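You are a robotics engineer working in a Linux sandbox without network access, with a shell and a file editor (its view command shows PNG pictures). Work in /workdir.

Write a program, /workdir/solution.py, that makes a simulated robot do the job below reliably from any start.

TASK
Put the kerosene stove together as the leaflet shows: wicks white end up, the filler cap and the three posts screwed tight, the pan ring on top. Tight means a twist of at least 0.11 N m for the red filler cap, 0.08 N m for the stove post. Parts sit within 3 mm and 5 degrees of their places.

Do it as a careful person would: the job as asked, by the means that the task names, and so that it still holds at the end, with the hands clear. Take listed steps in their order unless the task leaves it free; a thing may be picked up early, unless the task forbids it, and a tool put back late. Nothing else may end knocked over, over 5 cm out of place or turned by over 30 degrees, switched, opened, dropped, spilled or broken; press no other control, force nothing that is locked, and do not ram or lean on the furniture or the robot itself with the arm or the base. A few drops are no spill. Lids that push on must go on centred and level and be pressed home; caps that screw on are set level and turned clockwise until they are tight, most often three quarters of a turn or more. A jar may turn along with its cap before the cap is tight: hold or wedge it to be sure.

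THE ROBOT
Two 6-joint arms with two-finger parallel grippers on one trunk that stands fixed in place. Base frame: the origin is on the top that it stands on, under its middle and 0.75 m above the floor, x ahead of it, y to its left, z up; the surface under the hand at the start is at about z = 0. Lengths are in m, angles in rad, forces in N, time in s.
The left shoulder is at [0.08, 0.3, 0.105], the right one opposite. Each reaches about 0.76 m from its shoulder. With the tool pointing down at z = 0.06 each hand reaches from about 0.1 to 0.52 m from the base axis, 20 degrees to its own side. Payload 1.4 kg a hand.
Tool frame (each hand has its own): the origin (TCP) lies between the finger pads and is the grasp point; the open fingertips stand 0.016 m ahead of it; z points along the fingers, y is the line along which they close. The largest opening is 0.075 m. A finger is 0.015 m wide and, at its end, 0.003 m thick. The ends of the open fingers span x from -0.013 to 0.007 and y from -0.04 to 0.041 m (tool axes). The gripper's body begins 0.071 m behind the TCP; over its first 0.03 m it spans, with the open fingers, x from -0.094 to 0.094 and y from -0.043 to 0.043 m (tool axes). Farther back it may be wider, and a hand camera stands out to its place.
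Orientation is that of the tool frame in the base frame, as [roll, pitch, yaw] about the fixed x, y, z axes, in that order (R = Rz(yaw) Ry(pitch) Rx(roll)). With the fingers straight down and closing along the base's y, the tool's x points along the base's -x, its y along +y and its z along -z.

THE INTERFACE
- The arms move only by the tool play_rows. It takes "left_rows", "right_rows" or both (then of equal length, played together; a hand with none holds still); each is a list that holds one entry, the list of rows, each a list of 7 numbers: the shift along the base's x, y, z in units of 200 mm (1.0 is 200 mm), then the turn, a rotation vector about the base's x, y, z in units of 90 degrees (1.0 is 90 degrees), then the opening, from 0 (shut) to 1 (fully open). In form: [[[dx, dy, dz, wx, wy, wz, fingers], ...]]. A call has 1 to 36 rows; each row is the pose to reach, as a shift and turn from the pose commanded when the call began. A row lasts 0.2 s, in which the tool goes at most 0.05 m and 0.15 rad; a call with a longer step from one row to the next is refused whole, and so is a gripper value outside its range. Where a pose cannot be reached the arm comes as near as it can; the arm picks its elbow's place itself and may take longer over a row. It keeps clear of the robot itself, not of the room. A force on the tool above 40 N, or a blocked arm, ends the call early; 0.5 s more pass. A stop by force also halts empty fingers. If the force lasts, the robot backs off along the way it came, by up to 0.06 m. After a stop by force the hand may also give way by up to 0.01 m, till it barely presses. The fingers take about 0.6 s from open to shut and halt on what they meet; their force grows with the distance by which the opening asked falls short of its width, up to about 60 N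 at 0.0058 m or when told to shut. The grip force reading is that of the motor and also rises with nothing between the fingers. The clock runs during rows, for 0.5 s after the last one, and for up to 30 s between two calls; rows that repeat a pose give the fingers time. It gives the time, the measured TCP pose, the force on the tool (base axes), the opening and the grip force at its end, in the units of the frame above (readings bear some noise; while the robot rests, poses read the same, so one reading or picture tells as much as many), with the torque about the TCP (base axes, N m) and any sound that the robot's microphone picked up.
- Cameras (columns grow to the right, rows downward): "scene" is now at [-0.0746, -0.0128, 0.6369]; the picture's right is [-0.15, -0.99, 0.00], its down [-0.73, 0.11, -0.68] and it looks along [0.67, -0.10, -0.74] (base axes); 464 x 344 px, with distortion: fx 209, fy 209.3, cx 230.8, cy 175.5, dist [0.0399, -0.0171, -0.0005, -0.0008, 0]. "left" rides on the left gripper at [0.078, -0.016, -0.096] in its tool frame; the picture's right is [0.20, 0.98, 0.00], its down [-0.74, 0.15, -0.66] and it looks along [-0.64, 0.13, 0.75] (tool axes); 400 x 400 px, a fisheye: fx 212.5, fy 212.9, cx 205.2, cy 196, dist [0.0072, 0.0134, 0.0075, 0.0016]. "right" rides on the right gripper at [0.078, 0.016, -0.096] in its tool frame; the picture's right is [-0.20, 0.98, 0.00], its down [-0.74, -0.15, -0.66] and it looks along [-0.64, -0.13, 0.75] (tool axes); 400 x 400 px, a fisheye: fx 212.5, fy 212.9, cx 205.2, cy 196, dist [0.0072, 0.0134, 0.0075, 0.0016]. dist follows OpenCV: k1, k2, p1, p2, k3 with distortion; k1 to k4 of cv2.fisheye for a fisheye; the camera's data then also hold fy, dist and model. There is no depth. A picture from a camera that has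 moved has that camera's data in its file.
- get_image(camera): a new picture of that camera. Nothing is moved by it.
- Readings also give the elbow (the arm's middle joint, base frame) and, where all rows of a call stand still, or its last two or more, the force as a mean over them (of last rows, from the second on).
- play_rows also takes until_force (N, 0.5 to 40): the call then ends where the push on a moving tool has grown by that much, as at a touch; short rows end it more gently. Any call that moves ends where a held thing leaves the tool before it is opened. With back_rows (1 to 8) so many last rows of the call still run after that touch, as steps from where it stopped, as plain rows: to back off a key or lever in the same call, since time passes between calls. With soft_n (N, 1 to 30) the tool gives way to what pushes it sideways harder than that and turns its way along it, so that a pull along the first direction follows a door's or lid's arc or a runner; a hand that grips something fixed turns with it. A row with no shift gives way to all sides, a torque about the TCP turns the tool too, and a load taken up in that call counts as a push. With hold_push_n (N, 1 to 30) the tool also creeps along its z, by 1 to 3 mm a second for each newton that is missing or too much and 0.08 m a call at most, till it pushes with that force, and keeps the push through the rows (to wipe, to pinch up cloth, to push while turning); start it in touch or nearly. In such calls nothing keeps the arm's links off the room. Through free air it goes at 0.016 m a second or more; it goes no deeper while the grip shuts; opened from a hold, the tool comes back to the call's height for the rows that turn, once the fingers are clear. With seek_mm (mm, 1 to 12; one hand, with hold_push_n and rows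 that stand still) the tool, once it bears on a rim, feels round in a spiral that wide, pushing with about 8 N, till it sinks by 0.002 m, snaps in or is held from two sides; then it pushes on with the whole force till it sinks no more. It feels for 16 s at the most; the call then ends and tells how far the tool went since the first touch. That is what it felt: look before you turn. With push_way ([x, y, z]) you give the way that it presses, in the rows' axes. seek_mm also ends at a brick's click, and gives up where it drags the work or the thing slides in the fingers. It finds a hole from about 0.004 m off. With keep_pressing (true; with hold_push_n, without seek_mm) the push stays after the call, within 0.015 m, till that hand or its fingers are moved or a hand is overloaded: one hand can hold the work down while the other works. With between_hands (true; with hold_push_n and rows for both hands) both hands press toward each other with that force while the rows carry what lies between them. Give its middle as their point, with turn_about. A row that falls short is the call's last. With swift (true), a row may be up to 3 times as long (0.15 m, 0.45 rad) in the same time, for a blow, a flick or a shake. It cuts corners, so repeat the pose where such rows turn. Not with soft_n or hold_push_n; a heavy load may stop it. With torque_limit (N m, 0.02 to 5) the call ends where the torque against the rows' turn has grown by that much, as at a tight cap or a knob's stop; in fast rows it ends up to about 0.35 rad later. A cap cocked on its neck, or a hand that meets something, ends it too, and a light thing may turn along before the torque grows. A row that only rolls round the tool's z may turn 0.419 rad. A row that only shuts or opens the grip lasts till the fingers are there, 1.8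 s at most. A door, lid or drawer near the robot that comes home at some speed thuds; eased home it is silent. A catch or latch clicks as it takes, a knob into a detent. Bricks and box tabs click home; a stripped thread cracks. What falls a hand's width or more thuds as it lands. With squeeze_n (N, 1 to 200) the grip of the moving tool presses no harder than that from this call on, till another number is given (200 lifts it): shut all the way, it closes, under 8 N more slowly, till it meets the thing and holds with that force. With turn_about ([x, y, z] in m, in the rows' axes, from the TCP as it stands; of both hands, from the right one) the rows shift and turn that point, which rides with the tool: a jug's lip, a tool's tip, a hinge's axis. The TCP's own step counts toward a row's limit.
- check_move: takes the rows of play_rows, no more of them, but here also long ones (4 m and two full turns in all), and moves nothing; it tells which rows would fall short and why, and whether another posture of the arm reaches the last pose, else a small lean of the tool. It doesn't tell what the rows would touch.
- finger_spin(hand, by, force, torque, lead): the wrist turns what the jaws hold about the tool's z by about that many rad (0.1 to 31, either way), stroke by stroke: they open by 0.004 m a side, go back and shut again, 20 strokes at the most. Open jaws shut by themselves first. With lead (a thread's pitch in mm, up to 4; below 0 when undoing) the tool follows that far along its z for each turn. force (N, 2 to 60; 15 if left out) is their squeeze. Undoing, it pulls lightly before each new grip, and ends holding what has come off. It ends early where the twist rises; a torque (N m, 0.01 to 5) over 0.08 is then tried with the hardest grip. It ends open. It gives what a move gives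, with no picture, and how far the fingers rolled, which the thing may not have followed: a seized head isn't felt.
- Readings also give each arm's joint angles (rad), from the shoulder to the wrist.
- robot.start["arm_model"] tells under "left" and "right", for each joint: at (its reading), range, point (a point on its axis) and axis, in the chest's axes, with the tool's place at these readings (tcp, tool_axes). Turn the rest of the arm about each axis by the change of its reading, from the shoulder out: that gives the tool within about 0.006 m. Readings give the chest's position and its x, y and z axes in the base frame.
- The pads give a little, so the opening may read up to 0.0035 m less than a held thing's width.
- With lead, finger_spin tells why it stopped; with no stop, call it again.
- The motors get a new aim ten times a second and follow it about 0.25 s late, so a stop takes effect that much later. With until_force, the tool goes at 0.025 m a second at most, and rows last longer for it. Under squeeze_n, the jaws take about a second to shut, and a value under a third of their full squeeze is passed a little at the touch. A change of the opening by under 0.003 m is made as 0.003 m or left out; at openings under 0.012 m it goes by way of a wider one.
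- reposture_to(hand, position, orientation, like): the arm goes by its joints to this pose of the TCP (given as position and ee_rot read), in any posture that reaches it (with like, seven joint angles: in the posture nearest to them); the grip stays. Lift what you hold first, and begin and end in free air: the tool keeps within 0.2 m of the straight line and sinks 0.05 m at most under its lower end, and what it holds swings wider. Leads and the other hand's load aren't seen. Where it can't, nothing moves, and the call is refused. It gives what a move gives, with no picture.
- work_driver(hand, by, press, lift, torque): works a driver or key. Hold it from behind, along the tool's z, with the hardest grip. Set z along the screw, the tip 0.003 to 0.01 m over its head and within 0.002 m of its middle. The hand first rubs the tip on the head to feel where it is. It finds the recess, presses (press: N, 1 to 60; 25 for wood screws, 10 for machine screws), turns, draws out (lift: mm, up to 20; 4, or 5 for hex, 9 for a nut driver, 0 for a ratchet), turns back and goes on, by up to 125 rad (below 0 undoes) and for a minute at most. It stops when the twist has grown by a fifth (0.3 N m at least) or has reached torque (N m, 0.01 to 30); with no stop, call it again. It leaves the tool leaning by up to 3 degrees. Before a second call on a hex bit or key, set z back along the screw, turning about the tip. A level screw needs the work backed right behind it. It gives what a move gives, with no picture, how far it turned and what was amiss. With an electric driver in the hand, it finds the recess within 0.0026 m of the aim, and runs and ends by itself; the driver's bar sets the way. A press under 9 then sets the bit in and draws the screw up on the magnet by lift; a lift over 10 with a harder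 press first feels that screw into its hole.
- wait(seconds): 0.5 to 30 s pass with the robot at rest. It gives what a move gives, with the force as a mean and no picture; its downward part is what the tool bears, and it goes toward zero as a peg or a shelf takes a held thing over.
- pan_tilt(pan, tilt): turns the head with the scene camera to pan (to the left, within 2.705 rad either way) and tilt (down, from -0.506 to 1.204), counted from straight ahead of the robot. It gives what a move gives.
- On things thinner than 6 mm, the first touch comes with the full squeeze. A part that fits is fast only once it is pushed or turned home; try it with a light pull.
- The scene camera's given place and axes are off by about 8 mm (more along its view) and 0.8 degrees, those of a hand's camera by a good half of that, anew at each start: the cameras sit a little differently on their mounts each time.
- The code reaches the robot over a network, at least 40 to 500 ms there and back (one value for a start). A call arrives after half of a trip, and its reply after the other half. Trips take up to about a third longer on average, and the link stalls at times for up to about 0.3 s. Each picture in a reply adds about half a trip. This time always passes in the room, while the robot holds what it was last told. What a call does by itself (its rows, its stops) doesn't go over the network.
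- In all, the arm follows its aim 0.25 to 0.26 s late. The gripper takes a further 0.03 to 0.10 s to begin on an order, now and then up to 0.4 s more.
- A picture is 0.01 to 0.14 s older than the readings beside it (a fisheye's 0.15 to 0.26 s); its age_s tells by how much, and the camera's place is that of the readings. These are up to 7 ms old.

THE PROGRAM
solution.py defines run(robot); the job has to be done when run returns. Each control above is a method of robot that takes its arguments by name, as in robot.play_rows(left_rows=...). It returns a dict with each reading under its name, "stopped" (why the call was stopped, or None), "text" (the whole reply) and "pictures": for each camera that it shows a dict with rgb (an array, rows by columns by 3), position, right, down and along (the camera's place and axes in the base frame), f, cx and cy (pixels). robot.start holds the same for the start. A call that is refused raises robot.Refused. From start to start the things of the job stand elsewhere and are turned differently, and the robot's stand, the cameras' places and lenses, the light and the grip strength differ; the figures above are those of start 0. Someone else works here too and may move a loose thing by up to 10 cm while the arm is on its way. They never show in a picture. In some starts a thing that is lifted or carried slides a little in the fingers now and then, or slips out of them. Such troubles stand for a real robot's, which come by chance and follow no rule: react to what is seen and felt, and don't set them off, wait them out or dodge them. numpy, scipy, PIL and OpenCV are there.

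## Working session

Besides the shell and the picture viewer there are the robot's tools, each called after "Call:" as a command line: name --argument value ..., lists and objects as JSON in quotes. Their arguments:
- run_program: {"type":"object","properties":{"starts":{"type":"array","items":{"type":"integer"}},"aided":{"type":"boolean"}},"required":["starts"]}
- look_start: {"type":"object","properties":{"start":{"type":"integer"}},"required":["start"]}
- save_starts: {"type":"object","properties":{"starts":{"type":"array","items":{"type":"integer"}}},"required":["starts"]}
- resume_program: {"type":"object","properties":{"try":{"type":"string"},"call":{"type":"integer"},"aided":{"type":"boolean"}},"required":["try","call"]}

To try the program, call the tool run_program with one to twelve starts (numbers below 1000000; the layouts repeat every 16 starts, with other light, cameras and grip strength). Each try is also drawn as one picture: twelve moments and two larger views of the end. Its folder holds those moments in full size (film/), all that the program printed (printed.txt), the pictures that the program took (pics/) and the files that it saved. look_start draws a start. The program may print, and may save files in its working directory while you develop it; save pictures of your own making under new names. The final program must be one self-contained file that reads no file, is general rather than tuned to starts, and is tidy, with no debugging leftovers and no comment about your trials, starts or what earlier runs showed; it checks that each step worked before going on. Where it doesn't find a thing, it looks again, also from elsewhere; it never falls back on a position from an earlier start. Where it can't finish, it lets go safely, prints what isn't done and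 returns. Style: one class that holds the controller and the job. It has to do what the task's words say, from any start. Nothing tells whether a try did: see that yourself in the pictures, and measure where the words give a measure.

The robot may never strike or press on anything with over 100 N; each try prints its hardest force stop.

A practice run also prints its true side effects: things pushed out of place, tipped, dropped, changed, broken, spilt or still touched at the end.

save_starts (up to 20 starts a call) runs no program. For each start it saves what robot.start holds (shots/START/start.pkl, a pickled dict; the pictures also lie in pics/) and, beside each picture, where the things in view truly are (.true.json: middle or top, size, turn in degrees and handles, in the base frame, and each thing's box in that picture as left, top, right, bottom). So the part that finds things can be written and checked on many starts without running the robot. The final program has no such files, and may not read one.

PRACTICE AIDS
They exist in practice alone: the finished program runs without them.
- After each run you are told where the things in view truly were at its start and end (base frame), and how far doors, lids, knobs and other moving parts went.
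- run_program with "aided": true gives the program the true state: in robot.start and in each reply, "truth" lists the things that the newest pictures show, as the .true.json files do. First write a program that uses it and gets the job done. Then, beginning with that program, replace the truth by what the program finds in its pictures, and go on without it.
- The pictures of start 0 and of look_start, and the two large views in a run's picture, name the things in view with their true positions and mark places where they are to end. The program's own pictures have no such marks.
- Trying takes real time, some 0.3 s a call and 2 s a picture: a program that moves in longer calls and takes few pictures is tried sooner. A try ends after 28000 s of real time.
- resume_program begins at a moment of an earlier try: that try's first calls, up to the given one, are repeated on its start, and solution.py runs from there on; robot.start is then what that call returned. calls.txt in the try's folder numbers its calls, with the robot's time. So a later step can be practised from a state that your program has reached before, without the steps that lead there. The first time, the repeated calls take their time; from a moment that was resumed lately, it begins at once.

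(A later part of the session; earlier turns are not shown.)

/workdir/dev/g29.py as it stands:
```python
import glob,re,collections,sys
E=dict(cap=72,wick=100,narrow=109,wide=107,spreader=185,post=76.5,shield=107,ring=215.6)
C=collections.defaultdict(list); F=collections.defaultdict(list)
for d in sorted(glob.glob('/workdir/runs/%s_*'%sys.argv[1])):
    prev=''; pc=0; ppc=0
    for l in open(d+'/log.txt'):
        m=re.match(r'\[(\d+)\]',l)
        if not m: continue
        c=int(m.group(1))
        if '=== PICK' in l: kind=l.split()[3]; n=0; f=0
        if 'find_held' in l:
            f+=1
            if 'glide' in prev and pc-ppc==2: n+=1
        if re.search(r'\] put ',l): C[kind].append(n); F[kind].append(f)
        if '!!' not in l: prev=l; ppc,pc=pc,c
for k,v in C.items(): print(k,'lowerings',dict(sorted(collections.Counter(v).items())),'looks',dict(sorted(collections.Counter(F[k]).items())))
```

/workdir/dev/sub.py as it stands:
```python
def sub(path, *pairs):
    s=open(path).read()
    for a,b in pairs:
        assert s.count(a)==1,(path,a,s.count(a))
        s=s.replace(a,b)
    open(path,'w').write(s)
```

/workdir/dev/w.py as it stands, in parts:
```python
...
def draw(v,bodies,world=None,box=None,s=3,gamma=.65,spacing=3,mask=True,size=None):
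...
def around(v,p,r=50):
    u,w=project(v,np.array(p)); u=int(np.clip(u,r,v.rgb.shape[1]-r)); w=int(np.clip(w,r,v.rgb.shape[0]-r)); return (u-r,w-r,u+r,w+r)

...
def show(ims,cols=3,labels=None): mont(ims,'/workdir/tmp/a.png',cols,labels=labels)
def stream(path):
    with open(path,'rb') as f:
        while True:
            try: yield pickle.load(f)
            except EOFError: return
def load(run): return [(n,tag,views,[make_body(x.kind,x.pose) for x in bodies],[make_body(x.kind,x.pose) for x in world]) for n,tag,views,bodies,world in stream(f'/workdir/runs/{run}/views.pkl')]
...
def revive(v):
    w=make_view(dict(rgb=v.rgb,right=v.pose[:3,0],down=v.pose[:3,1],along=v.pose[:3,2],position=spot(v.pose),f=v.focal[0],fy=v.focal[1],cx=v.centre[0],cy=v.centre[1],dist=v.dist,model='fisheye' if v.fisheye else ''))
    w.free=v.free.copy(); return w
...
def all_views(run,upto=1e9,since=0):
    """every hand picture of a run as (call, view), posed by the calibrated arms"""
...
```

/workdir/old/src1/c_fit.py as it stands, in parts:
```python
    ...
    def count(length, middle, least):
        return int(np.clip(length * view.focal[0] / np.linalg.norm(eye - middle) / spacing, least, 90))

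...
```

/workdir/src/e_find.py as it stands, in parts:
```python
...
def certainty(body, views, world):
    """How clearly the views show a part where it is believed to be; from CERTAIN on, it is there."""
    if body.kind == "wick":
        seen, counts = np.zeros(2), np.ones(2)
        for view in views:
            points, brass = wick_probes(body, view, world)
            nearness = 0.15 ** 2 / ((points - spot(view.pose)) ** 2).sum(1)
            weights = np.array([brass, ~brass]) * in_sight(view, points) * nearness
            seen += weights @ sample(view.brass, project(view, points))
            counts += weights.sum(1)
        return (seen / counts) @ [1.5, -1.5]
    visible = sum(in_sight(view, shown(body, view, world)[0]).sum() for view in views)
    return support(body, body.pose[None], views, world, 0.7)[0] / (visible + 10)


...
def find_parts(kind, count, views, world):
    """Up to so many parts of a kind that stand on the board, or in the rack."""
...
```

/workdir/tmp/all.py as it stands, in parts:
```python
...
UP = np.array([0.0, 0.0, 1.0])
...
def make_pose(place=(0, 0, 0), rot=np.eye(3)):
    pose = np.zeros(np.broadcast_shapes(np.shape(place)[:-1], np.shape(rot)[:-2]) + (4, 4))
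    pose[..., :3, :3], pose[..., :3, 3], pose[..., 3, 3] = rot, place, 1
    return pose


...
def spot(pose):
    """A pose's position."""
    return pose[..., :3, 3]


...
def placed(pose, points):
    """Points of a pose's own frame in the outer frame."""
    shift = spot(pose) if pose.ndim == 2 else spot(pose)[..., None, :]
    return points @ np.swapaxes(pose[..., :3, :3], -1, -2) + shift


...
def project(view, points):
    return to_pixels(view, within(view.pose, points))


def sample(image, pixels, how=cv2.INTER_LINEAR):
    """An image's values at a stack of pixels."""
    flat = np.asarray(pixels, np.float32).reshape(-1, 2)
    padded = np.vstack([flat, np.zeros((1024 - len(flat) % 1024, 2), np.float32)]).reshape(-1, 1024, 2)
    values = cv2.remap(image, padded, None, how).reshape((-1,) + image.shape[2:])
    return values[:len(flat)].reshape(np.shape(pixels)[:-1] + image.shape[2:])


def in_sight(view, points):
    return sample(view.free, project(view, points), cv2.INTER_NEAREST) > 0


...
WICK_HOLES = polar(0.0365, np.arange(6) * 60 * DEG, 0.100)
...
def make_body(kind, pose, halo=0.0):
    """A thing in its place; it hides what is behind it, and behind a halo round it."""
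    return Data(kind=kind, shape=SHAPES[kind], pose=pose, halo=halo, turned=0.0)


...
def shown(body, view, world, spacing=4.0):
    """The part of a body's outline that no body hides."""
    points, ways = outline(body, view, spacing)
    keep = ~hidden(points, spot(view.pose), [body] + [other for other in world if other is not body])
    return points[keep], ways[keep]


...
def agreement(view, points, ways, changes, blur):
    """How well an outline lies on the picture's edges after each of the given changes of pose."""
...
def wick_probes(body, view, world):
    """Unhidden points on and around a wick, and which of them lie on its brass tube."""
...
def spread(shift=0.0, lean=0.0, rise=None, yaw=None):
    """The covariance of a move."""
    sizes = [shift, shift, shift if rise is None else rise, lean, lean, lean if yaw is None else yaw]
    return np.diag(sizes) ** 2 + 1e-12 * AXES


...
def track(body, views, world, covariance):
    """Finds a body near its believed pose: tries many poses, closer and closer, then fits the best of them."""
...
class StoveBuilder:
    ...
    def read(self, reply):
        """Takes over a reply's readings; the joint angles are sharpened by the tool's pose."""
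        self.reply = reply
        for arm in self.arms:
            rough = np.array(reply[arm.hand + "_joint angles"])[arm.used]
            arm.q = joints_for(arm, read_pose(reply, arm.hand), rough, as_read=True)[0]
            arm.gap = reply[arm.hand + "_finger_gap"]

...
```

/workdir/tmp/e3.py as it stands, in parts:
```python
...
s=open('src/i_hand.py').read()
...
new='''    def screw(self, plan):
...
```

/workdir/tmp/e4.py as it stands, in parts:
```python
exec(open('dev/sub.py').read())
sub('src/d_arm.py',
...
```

```bash
cd /workdir; n=$(grep -n "slipped" runs/029_start136/log.txt | head -1 | cut -d: -f1); sed -n "$((n-14)),$((n+22))p" runs/029_start136/log.txt | cut -c1-250
```

```text
[445]   !! play_rows {'stopped': 'stopped in row 17 (left hand): the torque grew by the amount asked; the commanded pose is now the measured one', 'stopped in row 17 (left hand)': 'the torque grew by the amount asked; the commanded pose is now the me
[445] stroke calls 2 cpu 0.0 (False, -6, 'F', 1445, 'gap', 0.0144, array([-2.2, -0.1, -6.7,  0.6,  1.3]), 't', 1216.3)
[447] stroke calls 2 cpu 0.0 (True, 27, 'X', 1469, 'gap', 0.015, array([-0.3, -0.2, -5.6,  0.1,  0.9]), 't', 1223.2)
[448] set_fingers calls 1 cpu 0.0 ('left', 'gap', 0.028, 0.0)
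[449] lift calls 1 cpu 0.0 ('left', 0.04, 'z', 0.235)
[451] SEAT post reg 397/564 324/414 cert 0.63 [-0.4 -0.3  0.2 -0.1 -0.1 -1.1]  mine [314.  -56.6  -1.1] t 1227.5 
[451] checkpoint step12
[451] === PICK post right score 0.85 pitch 42 az 59 30 sweep 60 [166.8   2.4   0. ] t 1227.5
[452] travel calls 1 cpu 0.0 ('right', array([-2.7, -1.3,  0.8]), 't', 1235.2)
[454] glide calls 1 cpu 0.0 ('right', True, array([ 0.8,  0.2, -4. ,  0. ,  1. ,  0. ]))
[454] settle calls 0 cpu 0.0 [ 0.7  0.2 -2.1  0.   1.   0. ]
[455] set_fingers calls 1 cpu 0.0 ('right', 'gap', 0.0142, 29.7)
[455] picked cert 0.69 [165.8   2.9  -0.6   0.    0.   58.5] gap 0.0142  
[456]   !! play_rows {'stopped': 'stopped in row 8 (right hand): the held thing left the tool; the commanded pose is now the measured one', 'stopped in row 8 (right hand)': 'the held thing left the tool; the commanded pose is now the measured one'}
[456] PRINT the post slipped out of the right hand
[457] set_fingers calls 1 cpu 0.0 ('right', 'gap', 0.028, 0.0)
[458] lift calls 1 cpu 0.0 ('right', 0.04, 'z', 0.221)
[459] travel calls 1 cpu 0.5 ('left', array([ 3.5, -0.2, -4.8]), 't', 1253.0)
[460] travel calls 1 cpu 0.0 ('right', array([0.2, 1.9, 1.9]), 't', 1257.0)
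[465] find_stove calls 7 cpu 1.6 (array([313.1, -55.8,   9. ,   0. ,   0. ,  -1.3]), 'reg 194/278 323/407 201/279 317/405')
[466] travel calls 1 cpu 0.0 ('right', array([ 0.6,  0.8, -1.4]), 't', 1263.6)
[468] travel calls 1 cpu 0.0 ('left', array([ 1.8,  0.6, -4.1]), 't', 1268.0)
[469] look_for calls 4 cpu 1.1 [('post', array([ 240.6, -207.9,    0. ,   -0. ,    0. ,    3.1]))]
[469] === PICK post right score 1.01 pitch 35 az 2 40 sweep 60 [ 240.6 -207.9    0. ] t 1268.0
[470] travel calls 1 cpu 0.0 ('right', array([-2. ,  0.5, -1.9]), 't', 1274.9)
[471] picked cert 0.28 [ 240.7 -209.8   -0.    -0.     0.     2.1] gap 0.04  
[471] PRINT the post isn't where it was
[472] set_fingers calls 1 cpu 0.0 ('right', 'gap', 0.04, 0.1)
[473] lift calls 1 cpu 0.0 ('right', 0.04, 'z', 0.216)
[474] travel calls 1 cpu 0.0 ('left', array([ 0.4, -0. ,  1.5]), 't', 1283.1)
[475] travel calls 1 cpu 0.0 ('right', array([-1.9,  0. , -5.1]), 't', 1286.7)
[480] find_stove calls 7 cpu 1.1 (array([312.2, -55.8,   9. ,   0. ,   0. ,  -1.6]), 'reg 197/288 319/405 191/288 320/403')
[481] travel calls 1 cpu 0.0 ('right', array([-1. ,  2.7, -1.6]), 't', 1292.9)
[483] travel calls 1 cpu 0.0 ('right', array([2.9, 2.3, 3.5]), 't', 1296.2)
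[485] travel calls 1 cpu 0.0 ('right', array([ 0.3,  1.9, -1.9]), 't', 1300.1)
[487] travel calls 1 cpu 0.0 ('right', array([3. , 0.5, 2.3]), 't', 1303.5)
[488] look_for calls 8 cpu 2.4 [('post', array([156.2,  81.4,  -0. ,   0. ,   0. , -14.1]))]
```

```bash
cd /workdir && grep "PICK\|PRINT\|SEAT\|!!\|look_for\|picked\|\] put" runs/029_start138/log.txt | cut -c1-200 | head -64
```

```text
[26] === PICK cap left score -1.11 pitch 32 az 20 0 sweep 60 [ 45.1 184.8  -0. ] t 51.2
[31] picked cert 0.69 [ 49.7 184.4   0.3  -0.   -0.   20.1] gap 0.029  
[49] put calls 17 cpu 3.0 ('t', 113.6)
[87]   !! play_rows {'stopped': 'stopped in row 7 (left hand): the torque grew by the amount asked; the commanded pose is now the measured one', 'stopped in row 7 (left hand)': 'the torque grew by the
[95] SEAT cap reg 290/404 228/300 cert 0.71 [ 0.4 -0.8  0.8 -0.1 -0.4 -0. ]  mine [317.4  -2.6   0.1] t 276.2 
[95] === PICK wick left score 1.84 pitch 25 az 20 -60 sweep 0 [-58.1 382.3  27. ] t 276.2
[99] picked cert 1.11 [-57.5 383.   27.1  -0.    0.   19.9] gap 0.0088  
[131] put calls 31 cpu 5.1 ('t', 326.1)
[135] PRINT the wick isn't at its site
[135] SEAT wick reg 477/598 316/460 cert 0.39 [ 0.4  0.  -0.7 -0.   0.2 -0. ]  mine [317.1  -1.8   0.3] t 330.8 
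[147] PRINT the wick isn't at its site
[147] SEAT wick reg 466/569 216/285 cert 0.08 [ 0.1  0.   0.  -0.1  0.  -0. ]  mine [317.1  -2.2   0.1] t 348.4 
[152] look_for calls 5 cpu 0.7 [('wick', array([-59. , 171. ,  27. ,   0. ,  -0. ,  -0.1])), ('wick', array([-58.9, 213.1,  27. ,   0. ,   0. ,  -0.1])), ('wick', array([-58.8, 254.6,  27. ,   0. ,  -
[152] === PICK wick left score 1.17 pitch 25 az -100 -60 sweep 0 [-62. 166.  27.] t 359.8
[154] picked cert -0.11 [ -58.3  166.6   26.9   -0.     0.  -100.1] gap 0.0268  
[154] PRINT the wick isn't where it was
[196] look_for calls 33 cpu 5.4 [('wick', array([-58.8, 172.1,  27. ,   0. ,  -0. ,  -0.4])), ('wick', array([-58.5, 214.2,  27. ,   0. ,   0. ,  -0.4])), ('wick', array([-58.2, 255.7,  27. ,   0. ,  
[196] === PICK wick left score 1.84 pitch 25 az -30 -60 sweep 0 [-58.8 172.1  27. ] t 451.1
[200] picked cert 1.18 [-56.2 171.2  27.3   0.    0.  -30.4] gap 0.0088  
[433] PRINT the wick won't go on
[442]   !! play_rows {'heard': 'thud'}
[444] PRINT the wick isn't at its site
[444] SEAT wick reg 506/615 212/284 cert 0.04 [-0.5 -1.1 -0.2  0.5 -0.1  0. ]  mine [317.2  -3.8   0.2] t 763.2 
[479] put calls 35 cpu 4.3 ('t', 803.6)
[483] SEAT wick reg 473/589 330/463 cert 0.43 [ 0.3  0.5 -0.6 -0.1  0.1  0. ]  mine [316.1  -2.9   0.5] t 809.6 
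[500] look_for calls 17 cpu 3.7 [('wick', array([-56.5, 214.2,  27. ,   0. ,   0. ,  -0.5])), ('wick', array([-56.1, 255.7,  27. ,   0. ,  -0. ,  -0.5])), ('wick', array([-55.8, 297.1,  27. ,   0. ,  
[500] === PICK wick left score 1.45 pitch 30 az 40 0 sweep 0 [-57.4 338.2  27. ] t 847.4
[505] picked cert 0.79 [-57.7 337.4  26.9   0.    0.   39.5] gap 0.0088  
[522] put calls 16 cpu 2.9 ('t', 887.2)
[526] SEAT wick reg 441/576 257/397 cert 0.46 [-0.3  0.5 -0.8 -0.3 -0.1 -0. ]  mine [317.7  -1.7   0.2] t 891.8 
[526] === PICK wick left score 1.72 pitch 30 az -20 -100 sweep 0 [-59.2 212.7  27. ] t 891.8
[530] picked cert 1.25 [-56.1 212.3  27.5   0.    0.  -20.2] gap 0.0086  
[552] put calls 21 cpu 3.9 ('t', 935.4)
[556] SEAT wick reg 461/553 346/437 cert 0.45 [ 0.3 -0.  -0.1  0.1  0.3 -0. ]  mine [317.5  -3.7   0.2] t 940.1 
[556] === PICK wick left score 1.58 pitch 30 az 0 -90 sweep 0 [-58.9 256.2  27. ] t 940.1
[560] picked cert 1.20 [-56.6 256.5  27.3   0.    0.   -0.2] gap 0.0088  
[582] put calls 21 cpu 3.8 ('t', 981.6)
[586] SEAT wick reg 423/539 345/447 cert 0.45 [ 0.5 -0.2 -0.1  0.1  0.2  0. ]  mine [317.9  -4.    0.1] t 986.3 
[586] === PICK wick left score 1.73 pitch 30 az 20 0 sweep 0 [-59.8 297.8  27. ] t 986.3
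[592] picked cert 1.20 [-57.3 300.7  27.5   0.    0.   19.9] gap 0.0088  
[611] put calls 18 cpu 3.6 ('t', 1027.4)
[615] SEAT wick reg 459/563 262/372 cert 0.57 [-0.2  0.4  0.2 -0.3 -0.1 -0. ]  mine [318.3  -2.4   0.2] t 1032.1 
[615] === PICK wick left score 1.85 pitch 20 az 10 -60 sweep 0 [-59.1 339.4  27. ] t 1032.1
[617] picked cert -0.01 [-58.7 340.4  27.1   0.    0.    9.8] gap 0.0268  
[617] PRINT the wick isn't where it was
[658] look_for calls 32 cpu 6.3 []
[658] PRINT no wick is to be found
[667] PRINT the wick isn't at its site
[667] SEAT wick reg 358/458 177/226 cert -0.04 [ 0.2 -0.3  0.1  0.1  0.1 -0. ]  mine [316.9  -3.5   0.5] t 1126.8 
[698] look_for calls 31 cpu 5.6 []
[698] PRINT no wick is to be found
[736] look_for calls 31 cpu 4.6 []
[736] PRINT no wick is to be found
[745] PRINT the wick isn't at its site
[745] SEAT wick reg 361/459 171/223 cert -0.00 [-0.1  0.3 -0.2 -0.  -0.  -0. ]  mine [317.1  -3.8   0.4] t 1270.0 
[776] look_for calls 31 cpu 4.7 []
[776] PRINT no wick is to be found
[816] look_for calls 31 cpu 5.0 []
[816] PRINT no wick is to be found
[825] PRINT the wick isn't at its site
[825] SEAT wick reg 361/460 175/229 cert 0.00 [ 0.1 -0.5 -0.4  0.3  0.   0. ]  mine [316.8  -3.8   0.1] t 1416.5 
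[856] look_for calls 31 cpu 4.9 []
[856] PRINT no wick is to be found
[856] PRINT Stopped: the wick can't be fitted. Not fitted: wick, narrow sleeve, wide sleeve, flame spreader, post, post, post, heat shield, pan ring.
```

```bash
cd /workdir && sed -n 100,177p src/e_find.py && cat > dev/g60.py <<'EOF'
exec(open('/workdir/dev/w.py').read())
run=sys.argv[1]; want=[int(a) for a in sys.argv[2:]]; ims=[[],[],[],[]]; lab=[]
for n,tag,views,bodies,world in load(run):
    if n in want and tag=='seat':
        for k,v in enumerate(views[:2]):
            v=revive(v); x=bodies[0]; p=placed(x.pose,np.array([0,0,.045])); box=around(v,p,40)
            ims[2*k].append(draw(v,bodies,world+bodies,box,size=260,spacing=5)); print(n,k,round(certainty(x,[v],world),2),np.linalg.norm(spot(v.pose)-p).round(3))
            v.rgb=np.dstack([v.brass*255]*3); ims[2*k+1].append(draw(v,[],None,box,size=260))
show(sum(ims,[]),len(ims[0]))
EOF
python3 dev/g60.py 029_start138 135 147 444 483 526
```

```text
            weights = np.array([brass, ~brass]) * in_sight(view, points) * nearness
            seen += weights @ sample(view.brass, project(view, points))
            counts += weights.sum(1)
        return (seen / counts) @ [1.5, -1.5]
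    visible = sum(in_sight(view, shown(body, view, world)[0]).sum() for view in views)
    return support(body, body.pose[None], views, world, 0.7)[0] / (visible + 10)


def refine(body, views, world, span):
    """Corrects the place of an upright part, which may be off by the given distance."""
    body.pose = best_pose(body, moved(body.pose, flat_grid(span, 0.001)), views, world, 0.8, 3)
    if body.kind in SYMMETRY:
        body.pose = best_yaw(body, views, SYMMETRY[body.kind] / 2, 3)
    fit(views, [body], [spread(0.001)] * len(views) + [spread(0.003, rise=0, yaw=0.03)], world, (3, 2, 1.5))


def find_parts(kind, count, views, world):
    """Up to so many parts of a kind that stand on the board, or in the rack."""
    size, racked = SHAPES[kind].radius, kind == "wick"
    places = board_grid(0.0025 if racked else 0.004) + (BOARD_LEVEL + RACK_LEVEL * racked) * UP
    room = distance_to([body for body in world if body.kind != "rack"], places + 0.01 * UP)
    places = places[room > min(0.8 * size + 0.004, 0.05)]
    score = scan_wicks(views, world, places) if racked else scan(kind, views, world, places)
    found = []
    for _ in range(count + 3):
        body = make_body(kind, make_pose(places[score.argmax()]))
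        score[np.linalg.norm(places - spot(body.pose), axis=1) < size + 0.018] = -1
        others = world + found + [make_body("rack", raised(body.pose, -RACK_LEVEL))] * racked
        refine(body, [Data(**vars(view)) for view in views], others, 0.004)
        if certainty(body, views, others) > 0.85 * CERTAIN:
            found.append(body)
        if len(found) == count:
            break
    return found


def relief(world):
    """A map of the height of all things, with a pixel for every 2 mm, centred on the robot."""
    heights = np.full((800, 800), BOARD_LEVEL, np.float32)
    for body in world:
        for x, y, _, top, outer, bore in body.shape.solids.T:
            middle = placed(body.pose, np.array([x, y, top]))
            reach = np.hypot(*(np.indices(heights.shape)[::-1] - 400) * 0.002 - middle[:2, None, None])
            heights[(reach < outer + 0.002) & (reach > bore - 0.002) & (heights < middle[2])] = middle[2]
    return heights


def find_fallen(kind, views, world, place):
    """Like find_parts, for one large part that has fallen near a place and may lie or lean on other things."""
    heights, spots, guesses = relief(world), board_grid(0.008), []
    spots = spots[np.linalg.norm(spots - place * [1, 1, 0], axis=1) < 0.35]
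    for lean, count in [(0, 1), (10, 8), (20, 16), (30, 22), (45, 20)] + [(90, 28)] * (kind != "ring"):
        for rot in turn(polar(lean * DEG, np.arange(count) * 2 * np.pi / count)):
            points = spots[:, None] + skin(kind) @ rot.T
            below = sample(heights, points[..., :2] / 0.002 + 400, cv2.INTER_NEAREST)
            places = spots + np.outer((below - points[..., 2]).max(1), UP)
            score = scan(kind, views, world, places, rot, 2.5)
            guesses.append((score.max(), make_body(kind, make_pose(places[score.argmax()], rot))))
    bodies = [body for _, body in sorted(guesses, key=lambda guess: -guess[0])[:6]]
    for body in bodies:
        track(body, views, world, spread(0.006, 0.1))
        if kind in SYMMETRY:
            body.pose = best_yaw(body, views, SYMMETRY[kind] / 2, 3)
        track(body, views, world, spread(0.002, 0.03))
    best = max(bodies, key=lambda body: certainty(body, views, world))
    return [best] if certainty(best, views, world) > 1.2 * CERTAIN else []


def calibrate(arm):
    """Finds an arm's errors from its sightings, the joint angles at which its camera's pose is known."""
    q, poses, doubts = map(np.array, zip(*arm.sightings))
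    scales = np.linalg.inv(np.linalg.cholesky(doubts + spread(0.0006, 0.002)))

    def misfit(x):
        arm.errors = USUAL_ERRORS + x.reshape(4, 6) * ERROR_SPREAD
        return np.r_[x, (scales @ move_between(eye_pose(arm, q), poses)[..., None]).ravel()]

    misfit(least_squares(misfit, np.zeros(24), loss="soft_l1", f_scale=2, ftol=1e-4).x)
135 0 0.41 0.173
135 1 0.21 0.264
147 0 0.09 0.233
147 1 0.03 0.376
444 0 0.04 0.219
444 1 0.01 0.373
483 0 0.47 0.171
483 1 0.2 0.263
526 0 0.38 0.175
526 1 0.17 0.293
```

View /workdir/tmp/a.png

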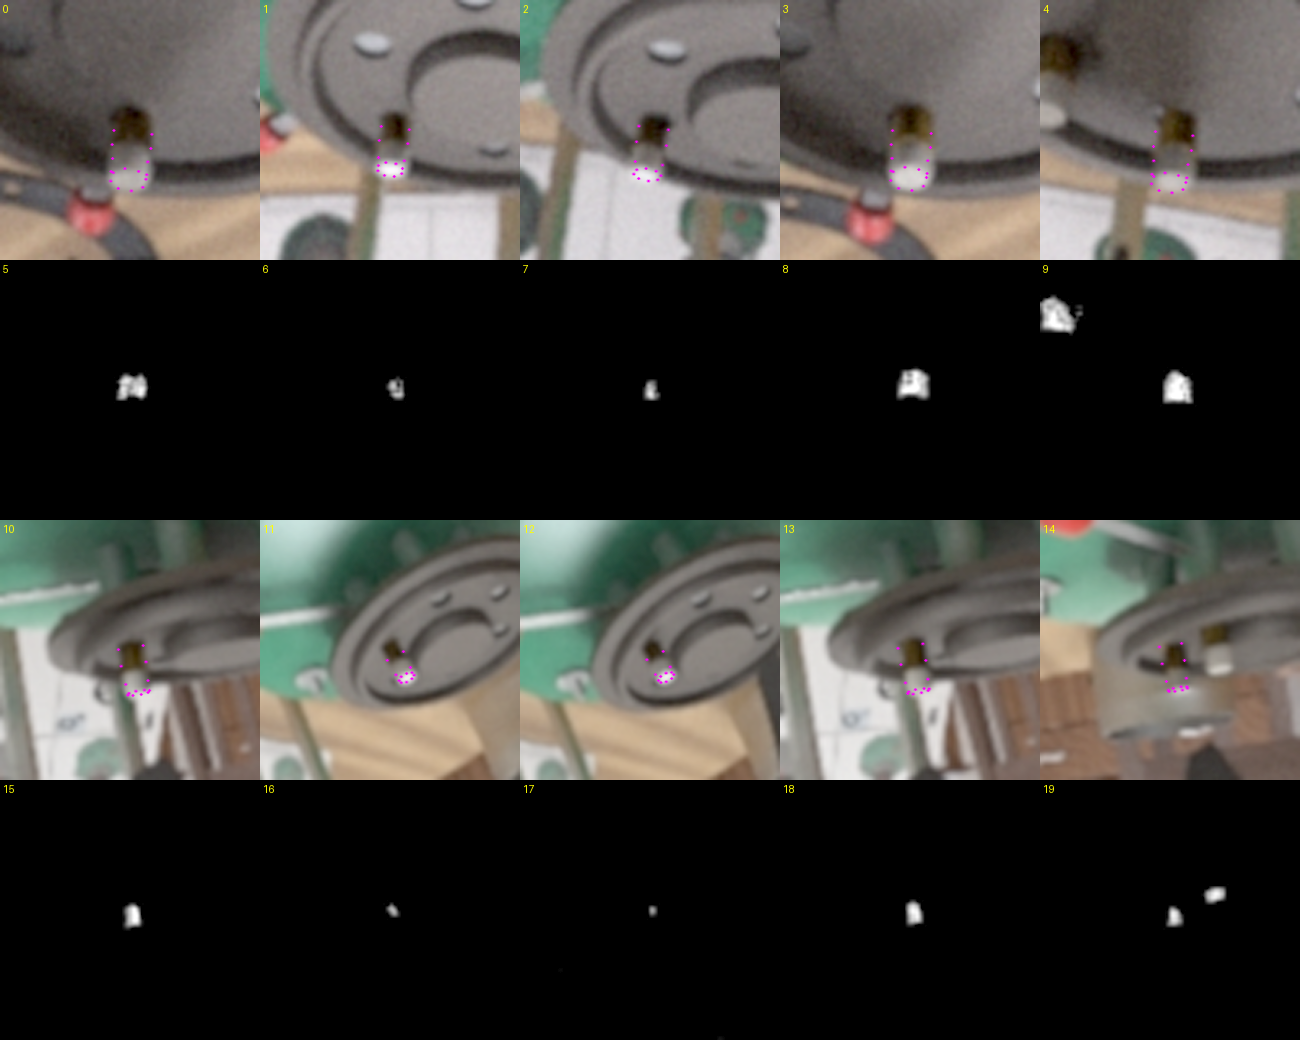

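```bash
cd /workdir && cat > dev/g61.py <<'EOF'
# g61.py TAG RUNGLOB: saves the wick seat checks, and tracked ghosts at the empty holes
exec(open('/workdir/dev/w.py').read())
cv2.setNumThreads(1); F=open(f'/workdir/tmp/wk_{sys.argv[1]}.pkl','wb')
for pat in sys.argv[2:]:
  for d in sorted(glob.glob('/workdir/runs/'+pat)):
    run=os.path.basename(d)
    for n,tag,views,bodies,world in stream(d+'/views.pkl'):
        if tag!='seat' or bodies[0].kind!='wick': continue
        if run.endswith('138') and n>640: continue
        world=[make_body(x.kind,x.pose) for x in world]; x=make_body('wick',bodies[0].pose); tank=world[0]
        others=[b for b in world if not(b.kind=='wick' and np.linalg.norm(spot(b.pose)-spot(x.pose))<.01)]
        V=[revive(v) for v in views]; cases=[(1,x.pose,[(b.kind,b.pose) for b in others])]
        full=others+[x]; empty=[h for h in WICK_HOLES if min(np.hypot(*(placed(tank.pose,h)-spot(b.pose))[:2]) for b in full if b.kind=='wick')>.01]
        if empty and not run.endswith('138'):
            h=min(empty,key=lambda h:np.hypot(*(placed(tank.pose,h)-spot(x.pose))[:2]))
            g=make_body('wick',tank.pose@make_pose(h*[1,1,0]+.06*UP)); P=[v.pose for v in V]
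            track(g,V,full,spread(0.0012,0.012,rise=0.003,yaw=0)); cases.append((0,g.pose,[(b.kind,b.pose) for b in full]))
        pickle.dump((run,n,views,cases),F)
EOF
(OMP_NUM_THREADS=1 timeout 400 python3 dev/g61.py a '029_*' '026_start10*' &  OMP_NUM_THREADS=1 timeout 400 python3 dev/g61.py b '027_*' '026_start11*' '016_start5*'; wait); cat > dev/g62.py <<'EOF'
exec(open('/workdir/dev/w.py').read())
def colour(body,views,world,prior,dil=0,near=2):
    seen, counts = np.zeros(2), np.full(2,prior)
    for view in views:
        points, brass = wick_probes(body, view, world)
        nearness = (0.15 / np.linalg.norm(points - spot(view.pose),axis=1))**near
        weights = np.array([brass, ~brass]) * in_sight(view, points) * nearness
        seen += weights @ sample(view.brass if not dil else np.sqrt(view.brass), project(view, points)); counts += weights.sum(1)
    return (seen / counts) @ [1.5, -1.5]
def edge(body,views,world,sp=4,pr=10):
    visible = sum(in_sight(view, shown(body, view, world,sp)[0]).sum() for view in views)
    return sum(agreement(v,*shown(body,v,world,sp),np.eye(4)[None],.7)[0] for v in views)/(visible+pr)
R=[]
for f in glob.glob('/workdir/tmp/wk_*.pkl'):
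    for run,n,views,cases in stream(f):
        V=[revive(v) for v in views]
        for y,pose,W in cases:
            W=[make_body(*w) for w in W]; b=make_body('wick',pose)
            R.append((y,run,n,colour(b,V,W,1.),colour(b,V,W,.3),colour(b,V,W,.3,1),edge(b,V,W),edge(b,V,W,2)))
pickle.dump(R,open('/workdir/tmp/g62.pkl','wb'))
Y=np.array([r[0] for r in R])>0; X=np.array([r[3:] for r in R]); print(Y.sum(),(~Y).sum())
X=np.c_[X,(X[:,1]+X[:,3])/2,(X[:,2]+X[:,3])/2]
for k,name in enumerate(['now','prior.3','sqrt','edge','edge2','mean','mean sqrt']): print(name,'pos',np.sort(X[Y,k])[[0,1,2,3,4,10,Y.sum()//2]].round(2),'neg',np.sort(X[~Y,k])[::-1][[0,1,2,3,4,10,(~Y).sum()//2]].round(2))
for i in np.argsort(X[:,0]+9*~Y)[:8]: print(R[i][:3],X[i].round(2))
EOF
python3 dev/g62.py
```

```text
254 205
now pos [0.04 0.08 0.32 0.35 0.39 0.49 0.87] neg [0.21 0.2  0.19 0.17 0.16 0.12 0.  ]
prior.3 pos [0.05 0.1  0.35 0.39 0.43 0.54 0.95] neg [0.22 0.21 0.2  0.18 0.18 0.12 0.  ]
sqrt pos [0.11 0.21 0.51 0.57 0.61 0.76 1.09] neg [0.26 0.24 0.23 0.23 0.22 0.15 0.  ]
edge pos [0.17 0.19 0.2  0.2  0.2  0.23 0.35] neg [0.37 0.34 0.28 0.21 0.2  0.15 0.04]
edge2 pos [0.2  0.22 0.23 0.24 0.24 0.26 0.39] neg [0.44 0.44 0.23 0.18 0.17 0.13 0.01]
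mean pos [0.16 0.23 0.31 0.32 0.32 0.42 0.64] neg [0.18 0.18 0.17 0.14 0.14 0.11 0.02]
mean sqrt pos [0.19 0.29 0.39 0.41 0.42 0.53 0.72] neg [0.18 0.18 0.17 0.17 0.15 0.12 0.02]
(1, '029_start138', 444) [0.04 0.05 0.11 0.27 0.26 0.16 0.19]
(1, '029_start138', 147) [0.08 0.1  0.21 0.36 0.39 0.23 0.29]
(1, '016_start58', 185) [0.32 0.35 0.51 0.27 0.34 0.31 0.39]
(1, '029_start138', 526) [0.35 0.39 0.57 0.24 0.22 0.32 0.41]
(1, '029_start138', 135) [0.39 0.43 0.61 0.35 0.41 0.39 0.48]
(1, '029_start138', 586) [0.4  0.44 0.65 0.2  0.24 0.32 0.42]
(1, '029_start138', 483) [0.43 0.47 0.72 0.32 0.38 0.4  0.52]
(1, '029_start138', 556) [0.46 0.51 0.72 0.32 0.34 0.41 0.52]
```

```bash
cd /workdir && python3 - <<'EOF'
exec(open('dev/sub.py').read())
sub('src/e_find.py',
("seen, counts = np.zeros(2), np.ones(2)","seen, counts = np.zeros(2), np.full(2, 0.3)"),
("seen += weights @ sample(view.brass, project(view, points))","seen += weights @ sample(np.sqrt(view.brass), project(view, points))"))
EOF
cat > dev/g63.py <<'EOF'
# g63.py RUN...: certainty of the wick candidates in the first views (six true ones, then false ones), and at picks
exec(open('/workdir/dev/w.py').read())
cv2.setNumThreads(1); new=certainty
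def old(body,views,world):
    seen, counts = np.zeros(2), np.ones(2)
    for view in views:
        points, brass = wick_probes(body, view, world)
        weights = np.array([brass, ~brass]) * in_sight(view, points) * 0.15 ** 2 / ((points - spot(view.pose)) ** 2).sum(1)
        seen += weights @ sample(view.brass, project(view, points)); counts += weights.sum(1)
    return (seen / counts) @ [1.5, -1.5]
C=[]
def certainty(b,v,w): C.append((old(b,v,w),new(b,v,w))); return C[-1][1]
for run in sys.argv[1:]:
    b,st,V=all_views(run,upto=26); V=[v for n,v in V]; W=[x for x in b.world() if x.kind not in('wick','rack')]
    C.clear(); find_parts('wick',9,V,W); X=np.array(C); print(run[-3:],'old',X[:,0].round(2),'new',X[:,1].round(2),flush=True)
EOF
(OMP_NUM_THREADS=1 timeout 300 python3 dev/g63.py 029_start1{28,29,30,31,33,36} > tmp/o1 &  OMP_NUM_THREADS=1 timeout 300 python3 dev/g63.py 029_start1{37,38,39,41,42,43} > tmp/o2; wait); cat tmp/o1 tmp/o2 | tr -s ' '; cat src/d_arm.py | sed -n 1,110p; grep -n "def pointing" -A8 src/a_geom.py
```

```text
128 old [ 0.83 0.92 0.84 0.78 0.63 0.58 0.06 0.25 0.02 0.15 -0.03 0.08] new [ 0.92 1.06 0.97 0.93 0.84 0.79 0.11 0.42 0.03 0.22 -0.02 0.17]
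129 old [ 1.07 1.12 0.96 0.99 0.93 0.96 0.19 0.03 0.01 0.14 -0.03 0.07] new [ 1.13 1.21 1.05 1.1 1.09 1.08 0.41 0.06 0.02 0.29 -0.04 0.11]
130 old [ 0.96 0.88 0.88 0.73 0.69 0.76 -0.01 0.15 0.14 0.09 0.04 0.03] new [ 1.1 1.03 1. 0.92 0.89 0.95 -0.01 0.34 0.27 0.21 0.09 0.08]
131 old [1.02 0.91 0.89 0.65 0.73 0.81 0.05 0.11 0.02 0.03 0.05 0.02] new [1.15 1.04 1.02 0.87 0.93 1.01 0.07 0.25 0.04 0.05 0.1 0.05]
133 old [ 0.96 0.9 0.82 0.77 0.8 0.82 0.02 -0.04 0.07 0.02 0.09 0.05] new [ 1.12 1.06 0.99 0.94 0.98 0.99 0.06 -0.04 0.14 0.02 0.18 0.16]
136 old [1.05 1.01 0.99 0.87 0.75 0.79 0.34 0.17 0.03 0.12 0.02 0.07] new [1.16 1.13 1.1 1.02 0.97 1. 0.56 0.34 0.05 0.28 0.02 0.1 ]
137 old [ 1. 0.9 0.89 0.84 0.78 0.85 0.04 0.01 0.02 0.01 -0.03 0.11] new [1.13 1.06 1. 0.98 0.94 0.99 0.06 0.09 0.03 0.01 0. 0.21]
138 old [0.6 0.5 0.54 0.44 0.35 0.39 0.12 0.02 0.05 0.03 0.01 0.02] new [0.8 0.71 0.74 0.61 0.56 0.61 0.27 0.04 0.11 0.1 0.03 0.08]
139 old [0.95 1.13 0.81 0.78 0.6 0.47 0.15 0.15 0.02 0.12 0.06 0.2 ] new [0.96 1.16 0.86 0.91 0.79 0.63 0.28 0.25 0.04 0.22 0.11 0.36]
141 old [0.91 0.97 0.83 0.86 0.68 0.73 0.18 0.09 0.02 0.03 0.05 0.06] new [1. 1.08 0.94 1. 0.88 0.92 0.31 0.2 0.06 0.05 0.16 0.13]
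142 old [0.9 0.84 0.9 0.83 0.87 0.85 0.08 0.05 0.19 0.03 0.11 0.02] new [1.06 1.03 1.01 0.99 1. 1.04 0.17 0.11 0.34 0.04 0.23 0.06]
143 old [ 1.05 0.83 0.69 0.48 0.54 0.51 0.02 0.07 0.04 -0.07 0.01 0.03] new [ 1.18 0.95 0.89 0.69 0.74 0.68 0.12 0.24 0.13 -0.07 0.01 0.09]


# The arms. Joint angles are always as read; true_chain() tells where they really put the arm.

FULL_GAP = 0.075
FRICTION = np.array([0.007, 0.020, 0.016, 0.015, 0.016, 0.017])
STICTION = np.array([0.010, 0.016, 0.016, 0.013, 0.008, 0.007])
KICK_SCATTER = np.array([0.004, 0.002, 0.002, 0.0015, 0.001, 0.001])
MOST_DROOP = np.array([0.03, 0.035, 0.035, 0.05, 0.05, 0.08])
# A tool that ends farther than this from its goal has met something.
HELD_UP = 0.022
# An arm's errors: the joints' offsets, their sag for each metre of lever, the camera's seat and the base's seat.
USUAL_ERRORS = np.array([[0] * 6, [0, 0.03, 0, 0.15, 0.1, 0], [0] * 6, [0] * 6])
ERROR_SPREAD = np.array([[0.04, 0.06, 0.08, 0.08, 0.05, 0.05], [0, 0.05, 0.05, 0.1, 0.1, 0],
                         [0.004] * 3 + [0.009] * 3, [0.02, 0.02, 0.01, 0.008, 0.008, 0]])
# A finger's cross-sections in the tool frame: z, x of the front and back edges, y of the inner and outer faces.
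FINGER = np.array([[0.016, 0.004, -0.007, 0, 0.003], [0.008, 0.004, -0.014, 0, 0.004], [0, 0.004, -0.022, 0, 0.0055],
                   [-0.011, 0.004, -0.033, 0, 0.008], [-0.022, 0.004, -0.045, 0.001, 0.012],
                   [-0.035, 0.004, -0.06, 0.002, 0.018], [-0.048, 0.004, -0.07, 0.003, 0.025],
                   [-0.06, 0.004, -0.075, 0.004, 0.028]])
# The rest of the left hand as balls (x, y, z, radius); the right one is its mirror image.
PALM = np.array([[x, y, -0.076, 0.018] for x in (-0.01, -0.04, -0.068) for y in (-0.03, 0, 0.03)]
                + [[-0.045, 0, z, 0.033] for z in (-0.105, -0.135, -0.17)]
                + [[x, -0.01, -0.122, 0.013] for x in (0, 0.025, 0.05)] + [[0.083, -0.016, -0.11, 0.021]])
WRIST = np.array([[-0.045, 0, -0.17]])
TRUNK = np.array([[0.005, 0, 0.06], [-0.09, 0, 0.3]])


def read_pose(reply, hand):
    return make_pose(reply[hand + "_position"], Rotation.from_euler("xyz", reply[hand + "_ee_rot"]).as_matrix())


def make_arm(start, hand):
    """An arm's geometry, what is known of its errors, and its state."""
    model = {key: np.array(value, float) for key, value in start["arm_model"][hand].items()}
    chest = make_pose(start["chest position"], np.array(start["chest axes"]).T)
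    used = np.linalg.norm(model["axis"], axis=1) > 0.5
    arm = Data(hand=hand, side=1 if hand == "left" else -1, used=used,
               rest=model["at"][used], limits=model["range"][used].T,
               pivots=placed(chest, model["point"][used]), axes=unit(model["axis"][used]) @ chest[:3, :3].T,
               tool=chest @ make_pose(model["tcp"], Rotation.from_matrix(model["tool_axes"].T).as_matrix()),
               mount=inverse(read_pose(start, hand)) @ camera_pose(start["pictures"][hand]),
               errors=USUAL_ERRORS, sightings=[], bias=np.eye(4), caution=0.0, adrift=False, droop=np.zeros(6),
               stiction=np.array([STICTION] * 2), gap=start[hand + "_finger_gap"], held=None, grip=None)
    arm.screws = np.zeros((6, 4, 4))
    arm.screws[:, :3, :3] = np.cross(np.eye(3), arm.axes[:, None])
    arm.screws[:, :3, 3] = np.cross(arm.pivots, arm.axes)
    arm.q = arm.aim = joints_for(arm, read_pose(start, hand), arm.rest, as_read=True)[0]
    arm.opening = arm.ordered = min(arm.gap, FULL_GAP)
    return arm


def chain(arm, q):
    """The tool's pose, the joints' pivots and the joints' axes for any stack of joint angles."""
    angle = (q - arm.rest)[..., None, None]
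    steps = np.eye(4) + np.sin(angle) * arm.screws + (1 - np.cos(angle)) * (arm.screws @ arm.screws)
    for j in range(1, 6):
        steps[..., j, :, :] = steps[..., j - 1, :, :] @ steps[..., j, :, :]
    pivots, axes = [(steps[..., :3, :3] @ vectors[..., None])[..., 0] for vectors in (arm.pivots, arm.axes)]
    return steps[..., 5, :, :] @ arm.tool, pivots + spot(steps), axes


def true_chain(arm, q):
    """The same, with the arm's errors and with the correction that the latest pictures gave (bias)."""
    pose, pivots, axes = chain(arm, q)
    weight = 0.4 * spot(pose) + 0.6 * pivots[..., 5, :]
    levers = np.cross(axes, weight[..., None, :] - pivots)[..., 2]
    pose, pivots, axes = chain(arm, q + arm.errors[0] - arm.errors[1] * levers)
    base = arm.bias @ moved(make_pose(arm.pivots[0]), arm.errors[3]) @ make_pose(-arm.pivots[0])
    return base @ pose, placed(base, pivots), axes @ base[:3, :3].T


def tool_pose(arm, q=None):
    return true_chain(arm, arm.q if q is None else q)[0]


def eye_pose(arm, q=None):
    return tool_pose(arm, q) @ moved(arm.mount, arm.errors[2])


def jacobian(point, pivots, axes):
    return np.swapaxes(np.concatenate([np.cross(axes, point[..., None, :] - pivots), axes], -1), -1, -2)


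def leeway(arm, q):
    """How far joint angles stay from their limits, from a stretched elbow and from the wrist's flip over the base."""
    pose, pivots, _ = chain(arm, q)
    ahead = ((placed(pose, WRIST)[..., 0, :] - arm.pivots[0]) * polar(1, q[..., 0] * arm.axes[0, 2])).sum(-1)
    slack = np.linalg.norm(pivots[..., [1, 2, 1], :] - pivots[..., [2, 3, 3], :], axis=-1) @ [1, 1, -1]
    return np.min([np.minimum(q - arm.limits[0], arm.limits[1] - q).min(-1), 4 * (ahead - 0.07), 12 * slack], 0)


def joints_for(arm, poses, seed=None, as_read=False):
    """The joint angles for a stack of tool poses, and their leeway (negative: out of reach)."""
    q = np.broadcast_to(arm.rest if seed is None else seed, poses.shape[:-2] + (6,)).copy()
    if seed is None:
        wrist = placed(poses, WRIST)[..., 0, :] - arm.pivots[0]
        q[..., 0] = np.arctan2(wrist[..., 1], wrist[..., 0]) * arm.axes[0, 2]
    for _ in range(25):
        now, pivots, axes = (chain if as_read else true_chain)(arm, q)
        miss, slope = move_between(now, poses), jacobian(spot(now), pivots, axes)
        if np.abs(miss).max() < 1e-5:
            break
        back = np.swapaxes(slope, -1, -2)
        step = (back @ np.linalg.solve(slope @ back + 1e-4 * AXES, miss[..., None]))[..., 0]
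        q += step / np.maximum(1, np.abs(step).max(-1, keepdims=True) / 0.4)
    return q, np.where(np.abs(miss).max(-1) < 5e-4, leeway(arm, q), -1.0)


def effort(arm, path):
44:def pointing(place, heading, pitch):
45-    """The tool's pose with the fingers pointing down and leaning by the pitch toward the heading."""
46-    return yawed(heading, place) @ make_pose(rot=turn(np.multiply.outer(np.pi - np.asarray(pitch), [0, 1, 0])))
47-
48-
49-def spot(pose):
50-    """A pose's position."""
51-    return pose[..., :3, 3]
52-
```

```bash
cd /workdir && cat > dev/g64.py <<'EOF'
import glob,re,numpy as np,collections
num=lambda s:np.array([float(x) for x in s.replace(',',' ').split()])
P=collections.defaultdict(list); S=collections.defaultdict(list); U=collections.Counter(); L=collections.defaultdict(list); K=collections.defaultdict(list)
for f in sorted(glob.glob('/workdir/runs/*/log.txt')):
    r=f.split('/')[-2]
    if int(r[:3]) not in (26,27,29): continue
    r=r[-3:]; kind=None; T=open(f).read().split('\n')
    for i,l in enumerate(T):
        m=re.search(r'=== PICK (\w+)',l)
        if m: kind=m[1]; n=0; st=0
        m=re.match(r'\[(\d+)\] picked cert (\S+) .*gap (\S+)',l)
        if m and 'PRINT' not in T[i+1]: P[kind].append((float(m[2]),r,m[1]))
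        m=re.match(r'\[(\d+)\] SEAT (\w+) .*cert (\S+) \[([^\]]*)\]',l)
        if m and 'PRINT' not in T[i-1]: S[m[2]].append((float(m[3]),r,m[1],num(m[4]))); K[m[2]].append((st,r))
        U[r]+=l.count('UNSURE') if 'find_held' in l else 0
        st=st+1 if kind and '] stroke' in l else st if kind else 0
        m=re.match(r'\[(\d+)\] put calls (\d+)',l)
        if m: L[kind].append((int(m[2]),r,m[1]))
for k in P:
    X=np.array([s[3] for s in S[k]])
    print(k,'pick',[p[:2] for p in sorted(P[k])[:3]],'seat',[s[:2] for s in sorted(S[k],key=lambda s:s[0])[:3]],'\n     max xy',np.sort(np.hypot(X[:,0],X[:,1]))[-2:].round(1),'z',np.sort(X[:,2])[-2:],'lean',np.sort(np.hypot(X[:,3],X[:,4]))[-2:].round(1),'put calls',sorted(L[k])[-4:],'strokes',sorted(K[k])[-2:])
print({k:v for k,v in U.items() if v})
EOF
python3 dev/g64.py; python3 dev/g29.py 029 | tail -30 | cut -c1-200
```

```text
cap pick [(0.66, '104'), (0.66, '136'), (0.67, '110')] seat [(0.67, '130'), (0.68, '137'), (0.69, '118')] 
     max xy [1.1 1.1] z [0.7 0.8] lean [0.7 0.8] put calls [(17, '139', '48'), (18, '127', '56'), (20, '112', '53'), (20, '114', '51')] strokes [(29, '103'), (30, '102')]
wick pick [(0.79, '138'), (1.11, '136'), (1.11, '138')] seat [(0.43, '138'), (0.45, '138'), (0.45, '138')] 
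     max xy [1.  1.1] z [1.2 1.9] lean [0.4 0.5] put calls [(43, '107', '175'), (43, '125', '141'), (45, '105', '230'), (61, '105', '329')] strokes [(0, '143'), (0, '143')]
narrow pick [(0.64, '116'), (0.67, '116'), (0.67, '133')] seat [(0.58, '143'), (0.59, '108'), (0.6, '106')] 
     max xy [1.1 1.2] z [0.6 0.6] lean [0.4 0.6] put calls [(16, '139', '306'), (16, '142', '278'), (17, '111', '261'), (18, '117', '276')] strokes [(0, '142'), (0, '143')]
wide pick [(0.59, '124'), (0.62, '104'), (0.63, '115')] seat [(0.58, '105'), (0.58, '139'), (0.58, '143')] 
     max xy [2.4 2.8] z [0.3 0.4] lean [0.6 0.9] put calls [(19, '130', '322'), (21, '137', '339'), (22, '102', '354'), (31, '110', '369')] strokes [(0, '142'), (0, '143')]
spreader pick [(0.52, '143'), (0.58, '111'), (0.61, '103')] seat [(0.58, '125'), (0.59, '128'), (0.61, '141')] 
     max xy [1.9 1.9] z [-0.9 -0.9] lean [0.8 0.8] put calls [(19, '100', '311'), (19, '118', '371'), (19, '141', '334'), (27, '129', '353')] strokes [(0, '142'), (0, '143')]
post pick [(0.59, '109'), (0.61, '100'), (0.62, '102')] seat [(0.5, '107'), (0.5, '139'), (0.51, '104')] 
     max xy [3.2 3.3] z [0.7 1.1] lean [0.7 0.8] put calls [(45, '104', '411'), (45, '109', '577'), (74, '133', '502'), (184, '101', '613')] strokes [(27, '125'), (27, '126')]
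shield pick [(0.61, '108'), (0.61, '111'), (0.61, '130')] seat [(0.57, '124'), (0.58, '126'), (0.59, '109')] 
     max xy [1.4 1.7] z [-0.1 -0.1] lean [0.7 0.7] put calls [(24, '139', '595'), (24, '143', '591'), (27, '107', '600'), (56, '130', '634')] strokes [(0, '142'), (0, '143')]
ring pick [(0.62, '128'), (0.63, '100'), (0.63, '105')] seat [(0.52, '142'), (0.53, '104'), (0.54, '100')] 
     max xy [2.2 2.2] z [1.5 1.7] lean [1.2 1.3] put calls [(53, '100', '605'), (57, '112', '700'), (57, '137', '654'), (58, '116', '634')] strokes [(0, '142'), (0, '143')]
{'105': 1, '109': 2, '116': 3, '126': 4, '139': 5, '142': 1}
cap lowerings {2: 12} looks {2: 2, 3: 10}
wick lowerings {2: 71, 7: 1} looks {2: 10, 3: 38, 4: 14, 5: 9, 25: 1}
narrow lowerings {2: 11} looks {2: 2, 3: 9}
wide lowerings {2: 11} looks {2: 4, 3: 5, 4: 2}
spreader lowerings {2: 11} looks {2: 3, 3: 7, 4: 1}
post lowerings {2: 29, 3: 2, 10: 1} looks {2: 6, 3: 21, 4: 1, 5: 2, 8: 1, 31: 1}
shield lowerings {1: 2, 2: 8} looks {3: 8, 4: 1, 5: 1}
ring lowerings {2: 9, 3: 1} looks {3: 9, 7: 1}
```

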